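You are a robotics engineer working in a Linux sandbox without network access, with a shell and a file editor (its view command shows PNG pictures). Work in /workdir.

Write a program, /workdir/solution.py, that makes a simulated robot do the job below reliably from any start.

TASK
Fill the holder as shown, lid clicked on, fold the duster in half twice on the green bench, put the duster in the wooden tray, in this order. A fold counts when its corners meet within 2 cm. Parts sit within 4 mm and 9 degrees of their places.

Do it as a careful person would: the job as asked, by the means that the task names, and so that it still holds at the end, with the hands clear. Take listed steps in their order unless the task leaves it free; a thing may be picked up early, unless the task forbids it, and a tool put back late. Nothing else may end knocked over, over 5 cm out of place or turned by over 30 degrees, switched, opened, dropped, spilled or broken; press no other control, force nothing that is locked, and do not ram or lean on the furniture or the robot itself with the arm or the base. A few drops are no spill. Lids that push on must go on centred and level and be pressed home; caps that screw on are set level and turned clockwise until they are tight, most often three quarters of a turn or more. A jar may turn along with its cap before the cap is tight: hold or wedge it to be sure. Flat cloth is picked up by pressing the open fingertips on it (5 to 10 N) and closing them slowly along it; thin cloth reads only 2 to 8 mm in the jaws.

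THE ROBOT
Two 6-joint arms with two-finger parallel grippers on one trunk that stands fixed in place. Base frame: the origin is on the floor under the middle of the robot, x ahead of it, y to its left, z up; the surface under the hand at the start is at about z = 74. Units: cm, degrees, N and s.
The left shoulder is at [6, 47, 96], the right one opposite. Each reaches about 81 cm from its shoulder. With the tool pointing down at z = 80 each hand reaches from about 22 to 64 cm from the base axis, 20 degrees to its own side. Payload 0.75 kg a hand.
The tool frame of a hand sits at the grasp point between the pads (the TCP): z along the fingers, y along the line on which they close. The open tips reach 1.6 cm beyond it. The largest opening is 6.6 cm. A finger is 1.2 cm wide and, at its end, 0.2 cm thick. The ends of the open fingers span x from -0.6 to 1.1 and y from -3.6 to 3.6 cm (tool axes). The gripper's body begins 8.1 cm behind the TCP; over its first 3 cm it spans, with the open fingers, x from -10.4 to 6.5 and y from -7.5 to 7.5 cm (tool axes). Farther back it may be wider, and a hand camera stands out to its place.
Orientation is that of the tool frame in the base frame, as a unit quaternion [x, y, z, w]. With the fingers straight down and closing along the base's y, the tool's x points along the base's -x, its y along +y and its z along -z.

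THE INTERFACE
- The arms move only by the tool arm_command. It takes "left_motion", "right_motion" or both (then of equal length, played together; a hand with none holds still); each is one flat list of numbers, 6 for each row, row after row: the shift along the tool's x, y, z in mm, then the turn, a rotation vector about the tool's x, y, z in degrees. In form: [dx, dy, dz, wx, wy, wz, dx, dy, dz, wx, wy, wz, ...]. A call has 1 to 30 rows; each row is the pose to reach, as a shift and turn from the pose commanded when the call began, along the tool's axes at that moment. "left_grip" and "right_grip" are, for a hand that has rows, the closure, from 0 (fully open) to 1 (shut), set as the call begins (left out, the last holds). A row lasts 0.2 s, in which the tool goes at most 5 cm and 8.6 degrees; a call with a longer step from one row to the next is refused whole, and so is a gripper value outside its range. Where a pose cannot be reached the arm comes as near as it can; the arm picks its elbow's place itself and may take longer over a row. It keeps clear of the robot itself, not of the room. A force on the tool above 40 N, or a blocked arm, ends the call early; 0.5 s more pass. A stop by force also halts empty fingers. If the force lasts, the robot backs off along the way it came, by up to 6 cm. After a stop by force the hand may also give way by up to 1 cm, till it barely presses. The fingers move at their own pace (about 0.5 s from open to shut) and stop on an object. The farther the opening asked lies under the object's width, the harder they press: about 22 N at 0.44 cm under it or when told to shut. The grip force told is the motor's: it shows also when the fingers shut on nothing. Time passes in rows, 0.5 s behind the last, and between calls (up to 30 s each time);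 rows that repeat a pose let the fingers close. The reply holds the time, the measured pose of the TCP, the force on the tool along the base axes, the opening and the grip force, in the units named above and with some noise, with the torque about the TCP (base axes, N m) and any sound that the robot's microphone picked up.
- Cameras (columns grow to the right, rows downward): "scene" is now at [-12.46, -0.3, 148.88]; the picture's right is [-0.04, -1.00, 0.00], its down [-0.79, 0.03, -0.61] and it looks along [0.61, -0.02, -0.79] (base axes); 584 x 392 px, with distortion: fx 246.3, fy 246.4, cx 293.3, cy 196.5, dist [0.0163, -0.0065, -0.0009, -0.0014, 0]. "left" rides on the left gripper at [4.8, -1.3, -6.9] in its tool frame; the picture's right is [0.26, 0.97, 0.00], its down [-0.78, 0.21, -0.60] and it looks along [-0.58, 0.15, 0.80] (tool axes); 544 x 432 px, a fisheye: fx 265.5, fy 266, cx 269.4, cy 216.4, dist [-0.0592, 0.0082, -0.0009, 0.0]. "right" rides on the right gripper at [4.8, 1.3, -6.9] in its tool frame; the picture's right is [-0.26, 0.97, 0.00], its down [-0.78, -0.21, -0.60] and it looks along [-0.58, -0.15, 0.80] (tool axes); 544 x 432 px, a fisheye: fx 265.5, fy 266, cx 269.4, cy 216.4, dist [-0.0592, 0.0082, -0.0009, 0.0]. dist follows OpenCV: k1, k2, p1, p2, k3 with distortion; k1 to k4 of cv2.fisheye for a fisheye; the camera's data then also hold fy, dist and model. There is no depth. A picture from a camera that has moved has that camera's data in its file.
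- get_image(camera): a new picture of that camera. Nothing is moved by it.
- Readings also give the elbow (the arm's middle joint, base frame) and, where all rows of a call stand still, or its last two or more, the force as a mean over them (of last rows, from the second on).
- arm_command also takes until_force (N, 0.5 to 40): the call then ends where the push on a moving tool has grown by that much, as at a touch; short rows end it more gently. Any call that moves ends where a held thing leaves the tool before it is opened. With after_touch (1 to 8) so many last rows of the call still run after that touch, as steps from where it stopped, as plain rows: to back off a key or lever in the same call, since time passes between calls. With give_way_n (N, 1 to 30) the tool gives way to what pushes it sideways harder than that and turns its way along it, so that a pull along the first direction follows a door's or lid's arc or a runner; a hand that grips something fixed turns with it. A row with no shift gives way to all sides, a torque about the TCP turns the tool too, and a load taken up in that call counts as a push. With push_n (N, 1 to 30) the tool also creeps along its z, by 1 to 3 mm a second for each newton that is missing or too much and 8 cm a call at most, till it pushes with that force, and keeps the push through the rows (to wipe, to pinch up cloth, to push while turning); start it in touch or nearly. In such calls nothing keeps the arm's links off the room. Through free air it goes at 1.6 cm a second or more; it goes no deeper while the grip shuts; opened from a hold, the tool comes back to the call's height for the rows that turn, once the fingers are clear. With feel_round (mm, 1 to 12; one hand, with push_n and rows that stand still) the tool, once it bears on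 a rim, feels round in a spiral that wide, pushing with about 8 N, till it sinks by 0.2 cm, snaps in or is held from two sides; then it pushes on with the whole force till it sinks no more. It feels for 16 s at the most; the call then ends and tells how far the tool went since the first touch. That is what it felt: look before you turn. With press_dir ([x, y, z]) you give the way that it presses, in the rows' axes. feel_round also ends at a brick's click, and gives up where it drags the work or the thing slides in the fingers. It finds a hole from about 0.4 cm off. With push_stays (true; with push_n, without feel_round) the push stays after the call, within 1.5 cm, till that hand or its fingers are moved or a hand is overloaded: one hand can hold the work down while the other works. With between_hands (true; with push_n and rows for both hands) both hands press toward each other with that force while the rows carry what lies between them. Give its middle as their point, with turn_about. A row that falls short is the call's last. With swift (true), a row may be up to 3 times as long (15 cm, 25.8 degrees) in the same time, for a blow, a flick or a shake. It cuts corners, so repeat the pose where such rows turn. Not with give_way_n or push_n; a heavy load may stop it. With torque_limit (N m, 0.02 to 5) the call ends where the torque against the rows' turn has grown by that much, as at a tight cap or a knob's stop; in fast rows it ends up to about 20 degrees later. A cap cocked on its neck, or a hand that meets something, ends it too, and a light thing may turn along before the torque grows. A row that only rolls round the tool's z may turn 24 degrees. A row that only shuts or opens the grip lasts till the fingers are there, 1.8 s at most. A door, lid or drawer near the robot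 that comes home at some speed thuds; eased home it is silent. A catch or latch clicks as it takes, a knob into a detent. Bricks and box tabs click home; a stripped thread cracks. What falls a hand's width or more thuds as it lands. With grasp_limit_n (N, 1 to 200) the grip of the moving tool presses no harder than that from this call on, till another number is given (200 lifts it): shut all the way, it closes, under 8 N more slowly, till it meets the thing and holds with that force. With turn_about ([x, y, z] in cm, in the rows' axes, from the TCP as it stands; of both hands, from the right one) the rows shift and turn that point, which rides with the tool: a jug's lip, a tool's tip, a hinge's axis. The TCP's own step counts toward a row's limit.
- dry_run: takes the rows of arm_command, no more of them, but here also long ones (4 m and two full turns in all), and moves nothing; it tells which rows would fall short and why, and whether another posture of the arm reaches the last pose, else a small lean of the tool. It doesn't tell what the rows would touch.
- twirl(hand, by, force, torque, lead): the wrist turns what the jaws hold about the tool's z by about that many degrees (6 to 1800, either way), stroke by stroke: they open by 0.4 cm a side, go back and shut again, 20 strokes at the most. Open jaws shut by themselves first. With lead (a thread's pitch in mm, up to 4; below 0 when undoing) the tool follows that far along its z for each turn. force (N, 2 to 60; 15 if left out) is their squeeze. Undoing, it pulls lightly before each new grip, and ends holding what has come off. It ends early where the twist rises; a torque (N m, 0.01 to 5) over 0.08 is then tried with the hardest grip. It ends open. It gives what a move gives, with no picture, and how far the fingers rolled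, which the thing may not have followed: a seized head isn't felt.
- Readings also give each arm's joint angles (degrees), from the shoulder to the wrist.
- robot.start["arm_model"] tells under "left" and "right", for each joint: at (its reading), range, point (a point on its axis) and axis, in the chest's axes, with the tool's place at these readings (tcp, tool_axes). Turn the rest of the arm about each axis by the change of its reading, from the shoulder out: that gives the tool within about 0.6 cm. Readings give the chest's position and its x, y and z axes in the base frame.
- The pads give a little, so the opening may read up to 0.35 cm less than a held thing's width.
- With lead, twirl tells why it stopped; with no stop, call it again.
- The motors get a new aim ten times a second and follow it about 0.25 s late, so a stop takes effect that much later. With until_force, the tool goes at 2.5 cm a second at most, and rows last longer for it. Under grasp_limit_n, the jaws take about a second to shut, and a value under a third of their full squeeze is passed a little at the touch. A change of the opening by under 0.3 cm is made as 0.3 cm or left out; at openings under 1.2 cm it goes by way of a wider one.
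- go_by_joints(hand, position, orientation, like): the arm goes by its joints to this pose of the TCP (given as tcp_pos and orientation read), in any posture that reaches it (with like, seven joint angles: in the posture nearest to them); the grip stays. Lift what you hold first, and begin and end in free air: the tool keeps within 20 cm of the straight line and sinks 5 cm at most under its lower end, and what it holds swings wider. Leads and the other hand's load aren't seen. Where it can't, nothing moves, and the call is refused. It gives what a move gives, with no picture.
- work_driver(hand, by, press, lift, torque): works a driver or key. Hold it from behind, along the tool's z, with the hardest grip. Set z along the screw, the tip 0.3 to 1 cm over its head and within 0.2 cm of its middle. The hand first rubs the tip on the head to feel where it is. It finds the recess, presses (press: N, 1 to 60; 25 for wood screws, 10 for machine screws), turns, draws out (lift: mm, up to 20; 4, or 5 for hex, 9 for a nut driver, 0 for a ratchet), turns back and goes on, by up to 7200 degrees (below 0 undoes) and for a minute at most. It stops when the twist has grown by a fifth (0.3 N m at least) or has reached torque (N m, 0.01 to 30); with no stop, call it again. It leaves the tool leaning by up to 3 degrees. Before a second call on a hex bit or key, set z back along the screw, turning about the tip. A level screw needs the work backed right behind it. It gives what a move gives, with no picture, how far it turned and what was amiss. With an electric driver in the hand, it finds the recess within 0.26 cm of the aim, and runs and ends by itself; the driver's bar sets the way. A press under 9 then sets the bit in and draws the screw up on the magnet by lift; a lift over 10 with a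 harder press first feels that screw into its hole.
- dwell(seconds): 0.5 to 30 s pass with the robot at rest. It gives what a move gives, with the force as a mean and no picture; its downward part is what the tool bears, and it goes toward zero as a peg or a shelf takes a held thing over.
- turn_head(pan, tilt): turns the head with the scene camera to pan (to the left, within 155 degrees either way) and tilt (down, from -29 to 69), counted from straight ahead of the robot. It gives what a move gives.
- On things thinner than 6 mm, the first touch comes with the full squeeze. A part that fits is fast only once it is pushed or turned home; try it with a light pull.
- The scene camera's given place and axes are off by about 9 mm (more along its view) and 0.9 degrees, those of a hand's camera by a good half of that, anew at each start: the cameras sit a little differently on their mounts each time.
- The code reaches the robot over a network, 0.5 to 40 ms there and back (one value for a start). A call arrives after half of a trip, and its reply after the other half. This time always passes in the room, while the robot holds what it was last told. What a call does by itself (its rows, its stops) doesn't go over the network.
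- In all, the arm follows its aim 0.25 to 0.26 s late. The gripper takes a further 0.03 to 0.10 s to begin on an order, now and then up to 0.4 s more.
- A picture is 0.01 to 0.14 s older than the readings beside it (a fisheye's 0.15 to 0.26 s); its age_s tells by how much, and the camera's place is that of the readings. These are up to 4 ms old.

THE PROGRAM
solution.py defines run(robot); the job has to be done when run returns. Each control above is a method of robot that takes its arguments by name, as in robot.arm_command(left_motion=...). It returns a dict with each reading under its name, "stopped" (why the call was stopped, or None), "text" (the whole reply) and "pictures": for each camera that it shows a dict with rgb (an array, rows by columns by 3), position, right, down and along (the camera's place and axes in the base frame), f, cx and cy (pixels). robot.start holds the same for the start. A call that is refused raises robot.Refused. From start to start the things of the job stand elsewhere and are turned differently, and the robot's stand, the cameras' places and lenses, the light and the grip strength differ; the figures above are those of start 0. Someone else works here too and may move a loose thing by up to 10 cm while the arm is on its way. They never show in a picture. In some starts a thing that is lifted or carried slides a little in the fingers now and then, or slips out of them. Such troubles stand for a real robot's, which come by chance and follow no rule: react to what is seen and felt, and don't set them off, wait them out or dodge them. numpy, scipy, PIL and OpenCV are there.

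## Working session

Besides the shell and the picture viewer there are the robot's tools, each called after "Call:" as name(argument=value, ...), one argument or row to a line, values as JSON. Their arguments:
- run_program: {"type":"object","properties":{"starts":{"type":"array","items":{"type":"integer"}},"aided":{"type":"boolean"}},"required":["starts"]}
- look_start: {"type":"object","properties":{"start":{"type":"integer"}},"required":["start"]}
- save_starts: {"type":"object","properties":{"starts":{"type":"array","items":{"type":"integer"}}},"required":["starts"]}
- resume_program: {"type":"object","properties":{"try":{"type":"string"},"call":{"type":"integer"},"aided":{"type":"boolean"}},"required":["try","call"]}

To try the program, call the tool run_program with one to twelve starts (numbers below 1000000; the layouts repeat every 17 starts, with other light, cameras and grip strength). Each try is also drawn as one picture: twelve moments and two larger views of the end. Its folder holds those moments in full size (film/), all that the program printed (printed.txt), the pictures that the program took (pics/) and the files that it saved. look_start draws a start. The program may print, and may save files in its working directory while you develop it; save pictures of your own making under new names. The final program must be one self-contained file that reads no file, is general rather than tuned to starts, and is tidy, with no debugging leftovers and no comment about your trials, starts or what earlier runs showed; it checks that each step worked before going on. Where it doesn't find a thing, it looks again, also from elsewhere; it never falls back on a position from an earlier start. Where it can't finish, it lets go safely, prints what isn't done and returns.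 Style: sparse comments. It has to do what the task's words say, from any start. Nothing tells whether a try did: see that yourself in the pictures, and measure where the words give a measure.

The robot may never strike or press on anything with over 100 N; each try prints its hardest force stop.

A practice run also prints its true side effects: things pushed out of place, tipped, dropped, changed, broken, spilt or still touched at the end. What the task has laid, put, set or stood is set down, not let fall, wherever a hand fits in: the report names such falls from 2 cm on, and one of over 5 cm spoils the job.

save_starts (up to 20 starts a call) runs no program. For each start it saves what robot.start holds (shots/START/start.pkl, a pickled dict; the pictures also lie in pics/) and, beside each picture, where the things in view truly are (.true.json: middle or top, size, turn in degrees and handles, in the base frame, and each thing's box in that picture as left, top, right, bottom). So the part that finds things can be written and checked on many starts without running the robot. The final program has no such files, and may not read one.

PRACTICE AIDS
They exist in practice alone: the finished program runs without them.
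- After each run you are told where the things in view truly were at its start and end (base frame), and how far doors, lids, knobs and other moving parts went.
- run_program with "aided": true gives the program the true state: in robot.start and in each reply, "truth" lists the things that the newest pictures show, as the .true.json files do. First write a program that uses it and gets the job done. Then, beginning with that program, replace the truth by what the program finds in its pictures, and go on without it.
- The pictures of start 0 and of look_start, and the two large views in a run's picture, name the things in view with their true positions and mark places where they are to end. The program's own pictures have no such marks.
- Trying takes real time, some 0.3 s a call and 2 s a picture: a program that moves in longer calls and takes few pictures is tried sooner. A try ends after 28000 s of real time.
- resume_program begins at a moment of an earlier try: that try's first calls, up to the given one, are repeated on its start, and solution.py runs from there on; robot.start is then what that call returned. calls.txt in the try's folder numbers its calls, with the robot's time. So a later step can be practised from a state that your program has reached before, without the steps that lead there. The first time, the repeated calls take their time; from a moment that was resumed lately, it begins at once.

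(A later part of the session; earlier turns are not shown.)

```bash
cd /workdir; for d in runs/15[4-9]_*; do echo $d $(ls $d/pics 2>/dev/null| grep png | tr '\n' ' '); done; ls -t src | head -8; cat src/y5.py src/y6.py; cat show.py; cat src/cloth.py | head -60
```

```text
runs/154_start35 040_right.png 042_right.png 044_right.png 045_left.png 048_right.png 050_right.png 052_right.png 053_scene.png
runs/155_start35 041_right.png 044_right.png 046_right.png 048_right.png 050_right.png 053_right.png 055_right.png
runs/156_start12 099_scene.png 102_right.png 106_scene.png 112_right.png 115_right.png 117_right.png 119_right.png 121_right.png 123_right.png 127_right.png 130_right.png
runs/157_start12 099_scene.png 102_right.png 106_scene.png 114_right.png 118_right.png 121_right.png
runs/158_start12 099_scene.png 102_right.png 106_scene.png 118_right.png 122_right.png 125_right.png
runs/159_start12 099_scene.png 102_right.png 106_scene.png 117_right.png 121_right.png 124_right.png
t_.py
t_tow.py
fold.py
fold_150.py
cloth.py
fold_145.py
y6.py
x_.py

old_pinch = Folder.pinch
def pinch(self, edges, hands, layered):
    crease, hands = old_pinch(self, edges, hands, layered)
    if not layered:
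        hands = {arm: hands[arm].shifted(s * V.get('spread', 0) / 2 * LEFT) for arm, s in zip(self.arms, (1, -1))}
    return crease, hands
Folder.pinch = pinch

def gather(f):
    cell, rig = f.cell, f.rig; L, R = f.arms
    C = np.array(cell.robot.truth['duster']['own_corners'])
    yaw = -45; d = turn([0, 0, yaw]) @ AHEAD
    M = (C.max(0) + C.min(0)) / 2; M[2] = BENCH
    Rt = downward(yaw, 0); w = V.get('w', 6.4)
    goal = fingertips(M + d * V.get('D', 2.2), Rt)
    start = goal.shifted(-V.get('run', 0) * d)
    rig.grip(L, w)
    cell.travel(L, start.shifted(6 * UP), floor=82)
    f.bear(L, start, 3.0)
    SNAP(f, 'g-down', ('left',))
    if V.get('run', 0):
        rig.together({L: [L.pose.shifted(V['run'] * d - 0.15 * UP)]}, step=0.4, pressing=True)
        SNAP(f, 'g-run', ('left',))
    rig.grip(L, 0, grasp_limit_n=30)
    SNAP(f, 'gripped', ('left',))
    a = L.pose; s = np.array([-2, 4, 0.]); h = V.get('h', 6)
    rig.go(L, a.shifted(0.3 * s + h * UP), step=1.0)
    SNAP(f, 'g-up', ('left',))
    rig.go(L, a.shifted(0.8 * s + 0.5 * h * UP), a.shifted(s + 0.3 * UP), step=1.0)
    SNAP(f, 'g-laid', ('left',))
    rig.grip(L, 4.5)
    rig.go(L, L.pose.shifted(-2 * d + 0.5 * UP), L.pose.shifted(-2 * d + 6 * UP), step=1.0)
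    SNAP(f, 'g-after', ('left',))
    cell.park(L); f.survey()
Folder.stow = gather
import sys,pickle,cv2,numpy as np
# show.py rundir cols scale n1 n2 ...  (call numbers of get_image; ranges a-b; optional camera filter cam=left)
d=sys.argv[1];cols=int(sys.argv[2]);sc=float(sys.argv[3]);L=pickle.load(open(d+'/log.pkl','rb'))['log']
ns=[];cam=None
for a in sys.argv[4:]:
    if a.startswith('cam='): cam=a[4:].split(',')
    elif '-' in a: x,y=a.split('-');ns+=range(int(x),min(int(y),len(L))+1)
    else: ns.append(int(a))
o=[]
for n in ns:
    for c,p in L[n-1][2].get('pictures',{}).items():
        if cam and c not in cam: continue
        im=p['rgb'][:,:,::-1]
        if c=='scene': im=cv2.resize(im[80:296,130:402],None,fx=2,fy=2,interpolation=2)
        im=cv2.resize(im,None,fx=sc,fy=sc,interpolation=3 if sc<1 else 2);cv2.putText(im,f'{n} {c}',(3,14),0,.5,(255,255,0),1);o.append(im)
while len(o)%cols:o.append(o[0]*0)
cv2.imwrite('pics/a.png',np.vstack([np.hstack(o[i:i+cols]) for i in range(0,len(o),cols)]))


# ---------------------------------------------------------------- the duster

FINGERTIP = np.array([0.3, 0.0, TIP])
HEEL = np.array([0.78, 0.0, TIP])
STIFFNESS = 700.0
YELLOWNESS = np.float32([-0.6, 1, 0])


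class Outline:
    """The duster's border as one view shows it, taken as lying at the height z."""

    def __init__(self, view, others, known=None, z=BENCH + 0.15, brink=0.0):
        spacing = 0.125 if known else 0.25
        xs, ys = np.arange(12, 90, spacing), np.arange(-76, 42, spacing)
        grid = np.dstack([*np.meshgrid(xs, ys), np.full((len(ys), len(xs)), z)])
        pixels = view.project(grid)
        seen = sample(view.free & (1 - covered(view, others)), pixels, cv2.INTER_NEAREST)
        warm, yellow = (seen * (xs > brink) * sample(tone, pixels) for tone in (view.tones[..., 0], view.tones @ YELLOWNESS))
        if known:
            hull = cv2.convexHull(((known.points[:, :2] - (xs[0], ys[0])) / spacing).astype(np.int32))
            inside = cv2.fillConvexPoly(np.zeros_like(seen), hull, 1)
            sure = seen & cv2.erode(inside, np.ones((33, 33), np.uint8)) > 0
            # Glare bleaches the yellow, but the duster stays redder than the bench and less red than wood.
            own = max(np.median(warm[sure]) if sure.any() else 0, 0.12)
            mask = (warm > 0.5 * own) & (warm < 1.25 * own) & (yellow + 0.6 * warm > -0.02) | (warm > 0.5 * own) & (yellow > 0.2)
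            mask &= cv2.dilate(inside, np.ones((49, 49), np.uint8)) > 0
        else:
            sure = (yellow > 0.27) & (sample(view.likeness("yellow"), pixels) > 0.5)
            mask = (yellow > 0.15) | (yellow > 0.07) & (sample(view.likeness("sheen"), pixels) > 0.5)
        mask = cv2.morphologyEx(mask.astype(np.uint8), cv2.MORPH_OPEN, np.ones((5, 5) if known else (3, 3), np.uint8))
        count, labels = cv2.connectedComponents(mask)
        votes = np.bincount(labels[sure & (mask > 0)], minlength=count)
        if votes.max() * spacing ** 2 < 15:
            raise Setback("the duster is not to be seen")
        mask = (votes > (0.02 if known else 0.99) * votes.max())[labels].astype(np.uint8)
        contours = cv2.findContours(mask, cv2.RETR_EXTERNAL, cv2.CHAIN_APPROX_NONE)[0]
        columns, rows = np.vstack(contours)[:, 0].T
        self.points = grid[rows, columns] * (1, 1, 0) + BENCH * UP
        self.clear = cv2.erode(seen, np.ones((7, 7), np.uint8))[rows, columns] > 0
        self.area = sum(cv2.contourArea(contour) for contour in contours) * spacing ** 2
        centre, _, angle = cv2.minAreaRect(self.points[:, :2].astype(np.float32))
        local = standing(*centre, wrap(angle, 90)).inverse()(self.points)
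        # Near left, near right, far right, far left.
        self.corners = self.points[[np.argmax(local @ (x, y, 0)) for x, y in ((-1, 1), (-1, -1), (1, -1), (1, 1))]]

    def box(self):
        """The corners, squared up along the far edge; that is a fold line, and straight."""
        a, b = self.corners[2:]
        frame = standing(*(a + b)[:2] / 2, heading(b - a) - 90)
        xs, ys, _ = frame.inverse()(self.points).T
        near = (np.abs(xs) < 2) & (np.abs(ys) < 0.35 * np.linalg.norm(b - a))
        frame = frame @ Pose(R=turn([0, 0, -np.degrees(np.polyfit(ys[near], xs[near], 1)[0])]))
        xs, ys, _ = frame.inverse()(self.corners).T
        return frame(np.c_[(xs + xs[[1, 0, 3, 2]]) / 2, (ys + ys[::-1]) / 2, np.zeros(4)])

    def lies_within(self, other):
        """Whether all that shows of the duster lies inside the other outline."""
        hull = cv2.convexHull(other.points[:, :2].astype(np.float32))
```

```bash
cd /workdir; cat src/core.py
```

```text
"""Fills the polish holder, folds the duster twice and lays it in the tray (cm, degrees, N)."""
import itertools
from contextlib import suppress
from functools import cache

import cv2
import numpy as np
from scipy.ndimage import maximum_filter1d
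from scipy.spatial import cKDTree
from scipy.spatial.transform import Rotation

BENCH = 74.0
AHEAD, LEFT, UP = np.eye(3)
OPEN = 6.6
TIP = 1.65


class Trouble(Exception):
    """A step that could not be done."""


class Setback(Trouble):
    """A step that went wrong and is worth another try."""


class NoWay(Setback):
    """A move that the arm can't make; nothing has been moved."""


# ---------------------------------------------------------------- geometry

def turn(vector):
    return cv2.Rodrigues(np.radians(np.asarray(vector, float)))[0]


def turn_of(matrix):
    return Rotation.from_matrix(matrix).as_rotvec(degrees=True)


def unit(v):
    v = np.asarray(v, float)
    return v / (np.linalg.norm(v, axis=-1, keepdims=True) + 1e-12)


def heading(v):
    return float(np.degrees(np.arctan2(v[1], v[0])))


def wrap(angle, period=360.0):
    return (angle + period / 2) % period - period / 2


class Pose:
    def __init__(self, p=(0, 0, 0), R=None):
        self.p = np.array(p, float)
        self.R = np.eye(3) if R is None else np.array(R, float)

    def __matmul__(self, other):
        return Pose(self(other.p), self.R @ other.R)

    def __call__(self, points):
        return np.asarray(points, float) @ self.R.T + self.p

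    def inverse(self):
        return Pose(-self.R.T @ self.p, self.R.T)

    def shifted(self, shift):
        return Pose(self.p + shift, self.R)

    def at_height(self, z):
        return Pose([self.p[0], self.p[1], z], self.R)

    def nudged(self, x):
        return Pose(self.p + x[:3], turn(x[3:6]) @ self.R)

    def toward(self, other, share):
        spin = turn_of(other.R @ self.R.T)
        return Pose(self.p + share * (other.p - self.p), turn(share * spin) @ self.R)

    def gap(self, other):
        return np.linalg.norm(other.p - self.p), np.linalg.norm(turn_of(other.R @ self.R.T))


def standing(x, y, yaw=0.0, z=BENCH):
    return Pose([x, y, z], turn([0, 0, yaw]))


def downward(yaw=0.0, lean=0.0):
    """Tool axes with the fingers down, the camera facing yaw and the tips swung that way by lean."""
    return turn([0, 0, yaw]) @ turn([0, -lean, 0]) @ np.diag([-1.0, 1.0, -1.0])


def line(a, b, step=3.0):
    far, spin = a.gap(b)
    n = int(max(1, np.ceil(far / step), np.ceil(spin / 5.5)))
    return [a.toward(b, (i + 1) / n) for i in range(n)]


# ---------------------------------------------------------------- arms

JOINTS = [0, 1, 3, 4, 5, 6]
DEAD_BAND = np.array([0.27, 0.63, 0.38, 0.04, 0.04, 0.28])
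SAG = np.array([0.0, -0.27, 0.0, 0.0, 0.0, 0.0])


class Arm:
    """Kinematics of one arm, with the joint and camera offsets that calibration finds."""

    def __init__(self, start, side):
        model = start["arm_model"][side]
        chest = Pose(start["chest position"], np.array(start["chest axes"]).T)
        self.side = side
        self.zero = np.array(model["at"])[JOINTS]
        self.limits = np.array(model["range"])[JOINTS]
        self.points = chest(np.array(model["point"])[JOINTS])
        self.axes = unit(np.array(model["axis"])[JOINTS] @ chest.R.T)
        tool_axes = Rotation.from_matrix(np.array(model["tool_axes"]).T).as_matrix()
        self.tool = chest @ Pose(model["tcp"], tool_axes)
        self.shoulder = self.points[1]
        self.wrist = self.tool.inverse()(self.points[4])
        self.span = np.linalg.norm(np.diff(self.points[[1, 2, 4]], axis=0), axis=1).sum()
        self.offsets = np.zeros(6)
        self.lag = np.zeros(6)
        self.read(start)
        self.mount = self.forward(self.q).inverse() @ camera_pose(start["pictures"][side])
        self.eye = self.mount

    def read(self, reply):
        side = self.side
        told = Pose(reply[side + "_tcp_pos"], Rotation.from_quat(reply[side + "_orientation"]).as_matrix())
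        self.q = self.solve(told, np.array(reply[side + "_joint angles"])[JOINTS])[0]
        self.width, self.squeeze = reply[side + "_width"], reply[side + "_gripper_force"]
        self.force = np.array(reply.get(side + "_mean force", reply[side + "_wrist_force"]))

    def chain(self, q):
        frame, axes, points = Pose(), [], []
        for axis, point, angle in zip(self.axes, self.points, q - self.zero):
            axes.append(frame.R @ axis)
            points.append(frame(point))
            R = turn(axis * angle)
            frame = frame @ Pose(point - R @ point, R)
        return frame @ self.tool, np.array(axes), np.array(points)

    def forward(self, q):
        return self.chain(q)[0]

    def solve(self, goal, q):
        q = np.array(q, float)
        for _ in range(40):
            pose, axes, points = self.chain(q)
            J = np.c_[np.cross(axes, pose.p - points), 10 * axes].T
            error = np.r_[goal.p - pose.p, 10 * np.radians(turn_of(goal.R @ pose.R.T))]
            if np.abs(error).max() < 2e-3:
                return q, True
            step = np.degrees(np.linalg.solve(J.T @ J + 0.02 * np.eye(6), J.T @ error))
            q += step * min(1.0, 20.0 / np.abs(step).max())
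        return q, False

    @property
    def pose(self):
        return self.forward(self.q + self.offsets)

    def posture(self, pose, seed=None, easy=False):
        """Joint readings that put the tool at pose, or None; easy leaves room for corrections."""
        if not self.spans([pose], 0.0):
            return None
        if seed is None:
            waist = heading(pose.p - self.shoulder) - heading(self.tool.p - self.shoulder)
            seed = np.array([self.zero[0] + waist * self.axes[0][2], 25, 85, 0, 70, 0.0])
            seed[5] = wrap(turn_of(self.forward(seed).R.T @ pose.R)[2] * (self.axes[5] @ self.tool.R[:, 2]))
        q, found = self.solve(pose, seed + self.offsets)
        q = q - self.offsets
        spare = np.array([8, 4, 8, 12, 12, 12]) if easy else 1.5
        inside = (q > self.limits[:, 0] + spare).all() and (q < self.limits[:, 1] - spare).all()
        return q if found and inside and q[2] > (26 if easy else 9) and q[4] > (18 if easy else 8) else None

    def spans(self, poses, spare=0.75):
        return all(np.linalg.norm(pose(self.wrist) - self.shoulder) < self.span - spare for pose in poses)

    def keeps_to(self, poses):
        """Whether the arm can go through the poses without changing its posture."""
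        q = None
        for pose in poses:
            q = self.posture(pose, q)
            if q is None or np.abs(q - self.limits.mean(1))[-1] > np.ptp(self.limits[-1]) / 2 - 10:
                return False
        return True

    def joint_path(self, poses, q=None):
        path, q = [], self.q if q is None else q
        for pose in poses:
            q = self.posture(pose, q)
            if q is None:
                raise NoWay(f"the {self.side} hand can't reach {pose.p.round(1)}")
            path.append(q)
        return path

    def rows(self, path, settle):
        """Rows that lead each joint by its dead band, so that the tool itself follows the path."""
        last, lead, aims = self.q, np.zeros(6), []
        for q in path:
            lead = np.where(np.abs(q - last) > 0.02, np.sign(q - last) * DEAD_BAND, lead)
            aims.append(q + lead)
            last = q
        if settle:
            aims += [aims[-1], aims[-1], last]
        return self.aiming(aims)

    def aiming(self, aims):
        base = self.forward(self.q + self.lag + SAG).inverse()
        steps = [base @ self.forward(aim + SAG) for aim in aims]
        self.aim = aims[-1]
        return [float(v) for s in steps for v in np.r_[10 * s.p, turn_of(s.R)]]


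def camera_pose(picture):
    axes = np.array([picture["right"], picture["down"], picture["along"]]).T
    return Pose(picture["position"], Rotation.from_matrix(axes).as_matrix())


class Rig:
    def __init__(self, robot):
        self.robot = robot
        self.left, self.right = Arm(robot.start, "left"), Arm(robot.start, "right")
        self.arms = (self.left, self.right)
        self.heard = ""

    def call(self, control, **arguments):
        try:
            reply = getattr(self.robot, control)(**arguments)
        except self.robot.Refused as refusal:
            raise Trouble(f"{control} was refused: {refusal}")
        for arm in self.arms:
            arm.read(reply)
        self.heard += str(reply.get("heard") or "")
        return reply

    def play(self, paths, settle=True, pressing=False, **options):
        """Runs joint paths of equal length; pressing keeps what the arms fell short as their lag."""
        count = len(next(iter(paths.values())))
        for first in range(0, count, 26):
            final = first + 26 >= count
            motions = {arm.side + "_motion": arm.rows(path[first:first + 26], settle and final)
                       for arm, path in paths.items()}
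            before = {arm: arm.q for arm in paths}
            reply = self.call("arm_command", **motions, **options)
            for arm, path in paths.items():
                if reply["stopped"]:
                    arm.lag = np.clip(arm.q - before[arm], -DEAD_BAND, DEAD_BAND)
                elif pressing or not (settle and final):
                    arm.lag = arm.aim - arm.q
                else:
                    arm.lag = np.clip(0.4 * (arm.aim - arm.q), -0.2, 0.2)
            if reply["stopped"]:
                break
        return reply

    def aim(self, arm, aims):
        """Gives the motors these angles as they are, to press with."""
        reply = self.call("arm_command", **{arm.side + "_motion": arm.aiming(aims)})
        arm.lag = np.zeros(6) if reply["stopped"] else arm.aim - arm.q
        return reply

    def follow(self, arm, poses, step=3.0, **options):
        path, last = [], arm.pose
        for pose in poses:
            path += line(last, pose, step)
            last = pose
        return self.play({arm: arm.joint_path(path)}, **options)

    def together(self, goals, step=1.5, **options):
        """Moves the hands through their lists of poses in step with each other."""
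        paths = {arm: [arm.pose] for arm in goals}
        for poses in zip(*goals.values()):
            n = max(len(line(path[-1], pose, step)) for path, pose in zip(paths.values(), poses))
            for path, pose in zip(paths.values(), poses):
                path += [path[-1].toward(pose, (i + 1) / n) for i in range(n)]
        return self.play({arm: arm.joint_path(path[1:]) for arm, path in paths.items()}, **options)

    def go(self, arm, *poses, within=None, **options):
        before = arm.force
        reply = self.follow(arm, poses, **options)
        for _ in range(4 if within else 0):
            far, spin = arm.pose.gap(poses[-1])
            if reply["stopped"] or far + spin / 8 < within or np.linalg.norm(arm.force - before) > 8:
                break
            reply = self.follow(arm, poses[-1:])
        return reply

    def grip(self, arms, width, **options):
        for arm in [arms] if isinstance(arms, Arm) else arms:
            options.update({arm.side + "_motion": [0.0] * 6, arm.side + "_grip": float(np.clip(1 - width / OPEN, 0, 1))})
        return self.call("arm_command", **options)

    def push(self, arm, force, rows, **options):
        """Bears straight down with that force while the rows stand still."""
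        down = [float(v) for v in -UP @ arm.pose.R]
        reply = self.call("arm_command", **{arm.side + "_motion": [0.0] * 6 * rows}, push_n=force, press_dir=down, **options)
        arm.lag = np.zeros(6)
        return reply
```

```bash
cd /workdir; python - <<'E'
import cv2,numpy as np,glob
fs=['runs/154_start35/pics/%s.png'%n for n in ('040_right','042_right','044_right','045_left')]+['runs/155_start35/pics/%s_right.png'%n for n in ('041','044','046','048','050','053','055')]
o=[]
for f in fs:
    im=cv2.resize(cv2.imread(f),None,fx=.7,fy=.7,interpolation=3); cv2.putText(im,f[5:8]+f[-14:],(3,14),0,.5,(255,255,0),1); o.append(im)
o.append(o[0]*0)
cv2.imwrite('pics/a.png',np.vstack([np.hstack(o[i:i+4]) for i in range(0,12,4)]))
E
sed -n 60,99p src/cloth.py; grep -n "def look" -A22 src/cell.py; grep -n "class View" -A75 src/vision.py; cat runs/155_start35/printed.txt | tail -20
```

```text
        hull = cv2.convexHull(other.points[:, :2].astype(np.float32))
        return np.mean([cv2.pointPolygonTest(hull, (x, y), True) < -1.0 for x, y, _ in self.points[::3]]) < 0.03

    def crossing(self, origin, way, width=1.5):
        """Where a ray from a point inside leaves the border for good; None where that is hidden."""
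        rays = self.points - origin
        along = rays @ way
        near = (np.abs(np.cross(rays, way)[:, 2]) < width) & (along > 0)
        if near.any():
            near &= self.clear & (along > along[near].max() - 1.5)
        return origin + way * np.median(along[near]) if near.sum() > 3 else None


def layer_edges(view, frame, places, reach=4.0):
    """How far along the frame's x the lower and the upper layer begin, at these places along its y."""
    step = 0.05
    xs, ys = np.arange(-1.5, 3.5, step), np.arange(-reach, reach + 0.01, 0.1)
    pixels = view.project(frame(np.dstack([*np.meshgrid(xs, ys), np.full((len(ys), len(xs)), 0.1)])))
    warm = sample(view.tones[..., 0], pixels)
    lower = xs[np.argmax((warm > 0.5 * np.median(warm[:, -20:])) & (xs >= xs[warm[:, xs < 0.5].argmin(1), None]), 1)]
    lower = np.polyval(np.polyfit(ys, lower, int(reach)), ys)
    # The upper layer's edge shows as a thin dark line.
    light = np.log(sample(view.lens["rgb"][..., :2].astype(np.float32).sum(2), pixels) + 20)
    dark = np.minimum(np.roll(light, 4, 1), np.roll(light, -4, 1)) - light
    dark[(xs < lower[:, None] + 0.3) | (xs > xs[-5])] = 0
    lines = [x + slope * ys for x in xs[20:-15] for slope in np.arange(-0.14, 0.15, 0.02)]
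    scores = [dark[np.arange(len(ys)), np.clip(np.searchsorted(xs, line), 0, len(xs) - 1)].mean() for line in lines]
    upper = lines[np.argmax(scores)] if max(scores) > 0.022 else lower
    return np.interp(places, ys, lower), np.interp(places, ys, upper)


def bench_edge(view):
    """How far ahead the bench begins."""
    xs, ys = np.arange(12, 45, 0.25), np.arange(-20, 16)
    green = sample(view.likeness("green yellow"), view.project(np.dstack([*np.meshgrid(xs, ys), np.full((len(ys), len(xs)), BENCH)])))
    return xs[np.argmax(np.cumsum((0.5 - green).mean(0)))]


def fingertips(spot, R):
    return Pose(spot - R @ FINGERTIP, R)
58:    def look(self, arm=None):
59-        camera = arm.side if arm else "scene"
60-        view = View(self.robot.get_image(camera=camera)["pictures"][camera], arm)
61-        if self.survey and not arm:
62-            view.pose = self.survey.head_pose(view)
63-        return view
64-
65-    def clearance(self, poses, points, *without):
66-        spots = np.concatenate([pose(points) for pose in poses])
67-        gaps = [body.depth_outside(body.pose.inverse()(spots)).min() for body in self.bodies(*without)]
68-        return min([off_trunk(spots)] + gaps)
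69-
70-    def leg(self, arm, q, goal, points, load, floor):
71-        """A joint path from q up, across and down, at the lowest height over floor that clears everything."""
72-        start = arm.forward(q + arm.offsets)
73-        for height in np.arange(max(floor, min(start.p[2], goal.p[2])), 108, 1.0):
74-            up, over = (pose.at_height(max(height, pose.p[2])) for pose in (start, goal))
75-            first, last = arm.posture(up, q) if height > start.p[2] else q, arm.posture(over)
76-            if first is None or last is None:
77-                continue
78-            poses = [arm.forward(first + (last - first) * s + arm.offsets) for s in np.linspace(0, 1, 33)]
79-            far, spin = 32 * np.max([a.gap(b) for a, b in zip(poses, poses[1:])], 0)
80-            n = int(np.ceil(max(far / 3.5, spin / 6.5, np.abs(last - first).max() / 6, 1)))
41:class View:
42-    """One picture, with its lens, its colours and the pixels that the hand leaves free."""
43-
44-    def __init__(self, picture, arm=None):
45-        self.lens = picture
46-        self.told = self.pose = camera_pose(picture)
47-        self.arm = arm
48-        rgb = np.ascontiguousarray(picture["rgb"], np.uint8)
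49-        lab = cv2.cvtColor(rgb.astype(np.float32) / 255, cv2.COLOR_RGB2LAB)
50-        self.lab = cv2.GaussianBlur(lab * np.float32([1.5, 1.5, 1.5]), (0, 0), 0.6)
51-        logs = np.log(cv2.GaussianBlur(rgb.astype(np.float32), (0, 0), 0.7) + 12)
52-        self.tones = np.dstack([logs[..., 0] - logs[..., 1], logs[..., 1] - logs[..., 2], logs[..., 1]])
53-        self.maps = {}
54-        self.lit = np.ones(rgb.shape[:2], np.uint8)
55-        if arm:
56-            self.width, self.q = arm.width, arm.q
57-            rows, columns = np.indices(self.lit.shape)
58-            radius = np.hypot(columns - picture["cx"], rows - picture["cy"])
59-            rim = np.percentile(radius[rgb.max(2) > 45], 99.5)
60-            self.lit = (radius < rim).astype(np.uint8)
61-        self.free = self.lit
62-        self.refresh()
63-        self.tones -= self.bench_tone()
64-        self.ground, self.murky = self.likeness("green"), 0
65-
66-    def refresh(self):
67-        if not self.arm:
68-            return
69-        self.tool = self.arm.forward(self.q + self.arm.offsets)
70-        self.pose = self.tool @ self.arm.eye
71-        hidden = np.zeros_like(self.lit)
72-        for side in (-1, 1):
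73-            rings = [np.array([[x, side * (y + self.width / 2), z] for x in xs for y in ys]) for xs, ys, z in FINGER]
74-            for a, b in zip(rings, rings[1:]):
75-                for s in np.arange(4) / 4:
76-                    piece = np.r_[a + s * (b - a), a + (s + 0.25) * (b - a)]
77-                    cv2.fillConvexPoly(hidden, cv2.convexHull(self.project(self.tool(piece)).astype(np.int32)), 1)
78-        self.free = self.lit & (1 - cv2.dilate(hidden, np.ones((7, 7), np.uint8)))
79-
80-    def bench_tone(self):
81-        spots = np.mgrid[25:95:0.7, -65:65:0.7, BENCH:BENCH + 1].reshape(3, -1).T
82-        pixels = self.project(spots)
83-        tones = sample(self.tones, pixels[self.sees(pixels)])
84-        if len(tones) < 50:
85-            tones = self.tones[self.free > 0]
86-        unlike = tones[:, 0] + np.maximum(0, np.abs(tones[:, 1] - 0.17) - 0.15) + np.maximum(0, 4.2 - tones[:, 2])
87-        tone = np.median(tones[unlike <= np.percentile(unlike, 12)], 0)
88-        for _ in range(4):
89-            near = (np.abs(tones - tone) < (0.07, 0.07, 0.5)).all(1)
90-            tone = np.median(tones[near], 0) if near.any() else tone
91-        return tone
92-
93-    def discount(self, holder):
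94-        """Lets the holder's top count as bare ground, and leaves its dark sides and sockets out of the reckoning."""
95-        edges = holder.edges[:, :3]
96-        top = silhouette(self, holder.pose(edges))
97-        for x, y, r in holder.sockets.values():
98-            top &= 1 - silhouette(self, holder.pose((r + 0.3) * ring(16)[0] + (x, y, holder.height)))
99-        if (top & self.free).sum() > 200:
100-            unlike = (self.tones - np.median(self.tones[top & self.free > 0], 0)) / np.float32([0.08, 0.1, 0.35])
101-            self.ground = np.where(top, np.exp(-(unlike ** 2).sum(2)), self.likeness("green"))
102-            self.murky = silhouette(self, holder.pose(np.r_[edges, edges * (1.05, 1.02, 0)])) & (1 - top)
103-
104-    def project(self, points):
105-        x, y, z = np.moveaxis((points - self.pose.p) @ self.pose.R, -1, 0)
106-        k = self.lens["dist"]
107-        if self.lens["model"] == "fisheye":
108-            radius = np.hypot(x, y) + 1e-9
109-            angle = np.minimum(np.arctan2(radius, z), 1.8)
110-            a2 = angle * angle
111-            gain = angle * (1 + a2 * (k[0] + a2 * (k[1] + a2 * (k[2] + a2 * k[3])))) / radius
112-            x, y = x * gain, y * gain
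113-        else:
114-            z = np.maximum(z, 0.5 * np.hypot(x, y))
115-            x, y = x / z, y / z
116-            r2 = x * x + y * y
open [[31.6, 12.2, 74.2], [32.9, -22.2, 74.2], [33.0, -23.0, 74.1], [31.9, 11.4, 74.1]] [40.2, -5.5, 74.5] 3.3 [46.57, -19.7, 78.97] [0.5, 0.5, -0.9]
up [[32.0, 9.4, 74.2], [36.5, -24.7, 74.2], [36.7, -25.5, 74.1], [32.4, 8.6, 74.1]] [42.0, -7.3, 75.1] 3.3 [46.36, -20.02, 82.99] [-0.4, -1.1, -0.1]
shut [[32.1, 9.4, 74.2], [36.4, -24.7, 74.2], [36.7, -25.5, 74.1], [32.4, 8.7, 74.1]] [41.8, -7.3, 75.1] 0.19 [46.49, -20.04, 83.0] [1.9, 2.0, 1.3]
reopen [[32.1, 9.3, 74.2], [36.6, -24.8, 74.2], [36.8, -25.6, 74.1], [32.4, 8.5, 74.1]] [42.0, -7.3, 75.1] 3.3 [46.49, -20.05, 83.01] [0.3, 0.8, -0.5]
shake [[32.3, 8.5, 74.2], [37.9, -25.5, 74.2], [38.2, -26.2, 74.1], [32.6, 7.7, 74.1]] [42.7, -7.8, 75.2] 3.3 [47.03, -19.69, 83.8] [-0.4, -0.8, 1.1]
down [[32.3, 8.5, 74.2], [37.9, -25.5, 74.2], [38.1, -26.2, 74.1], [32.6, 7.7, 74.1]] [42.9, -7.9, 74.2] 3.3 [47.02, -19.74, 75.89] [0.7, -1.0, 3.6]
up again [[32.3, 8.5, 74.2], [37.6, -25.4, 74.2], [37.8, -26.1, 74.1], [32.7, 7.7, 74.1]] [42.9, -7.9, 74.2] 3.3 [46.29, -20.27, 81.0] [-0.2, -0.1, -0.7]
```

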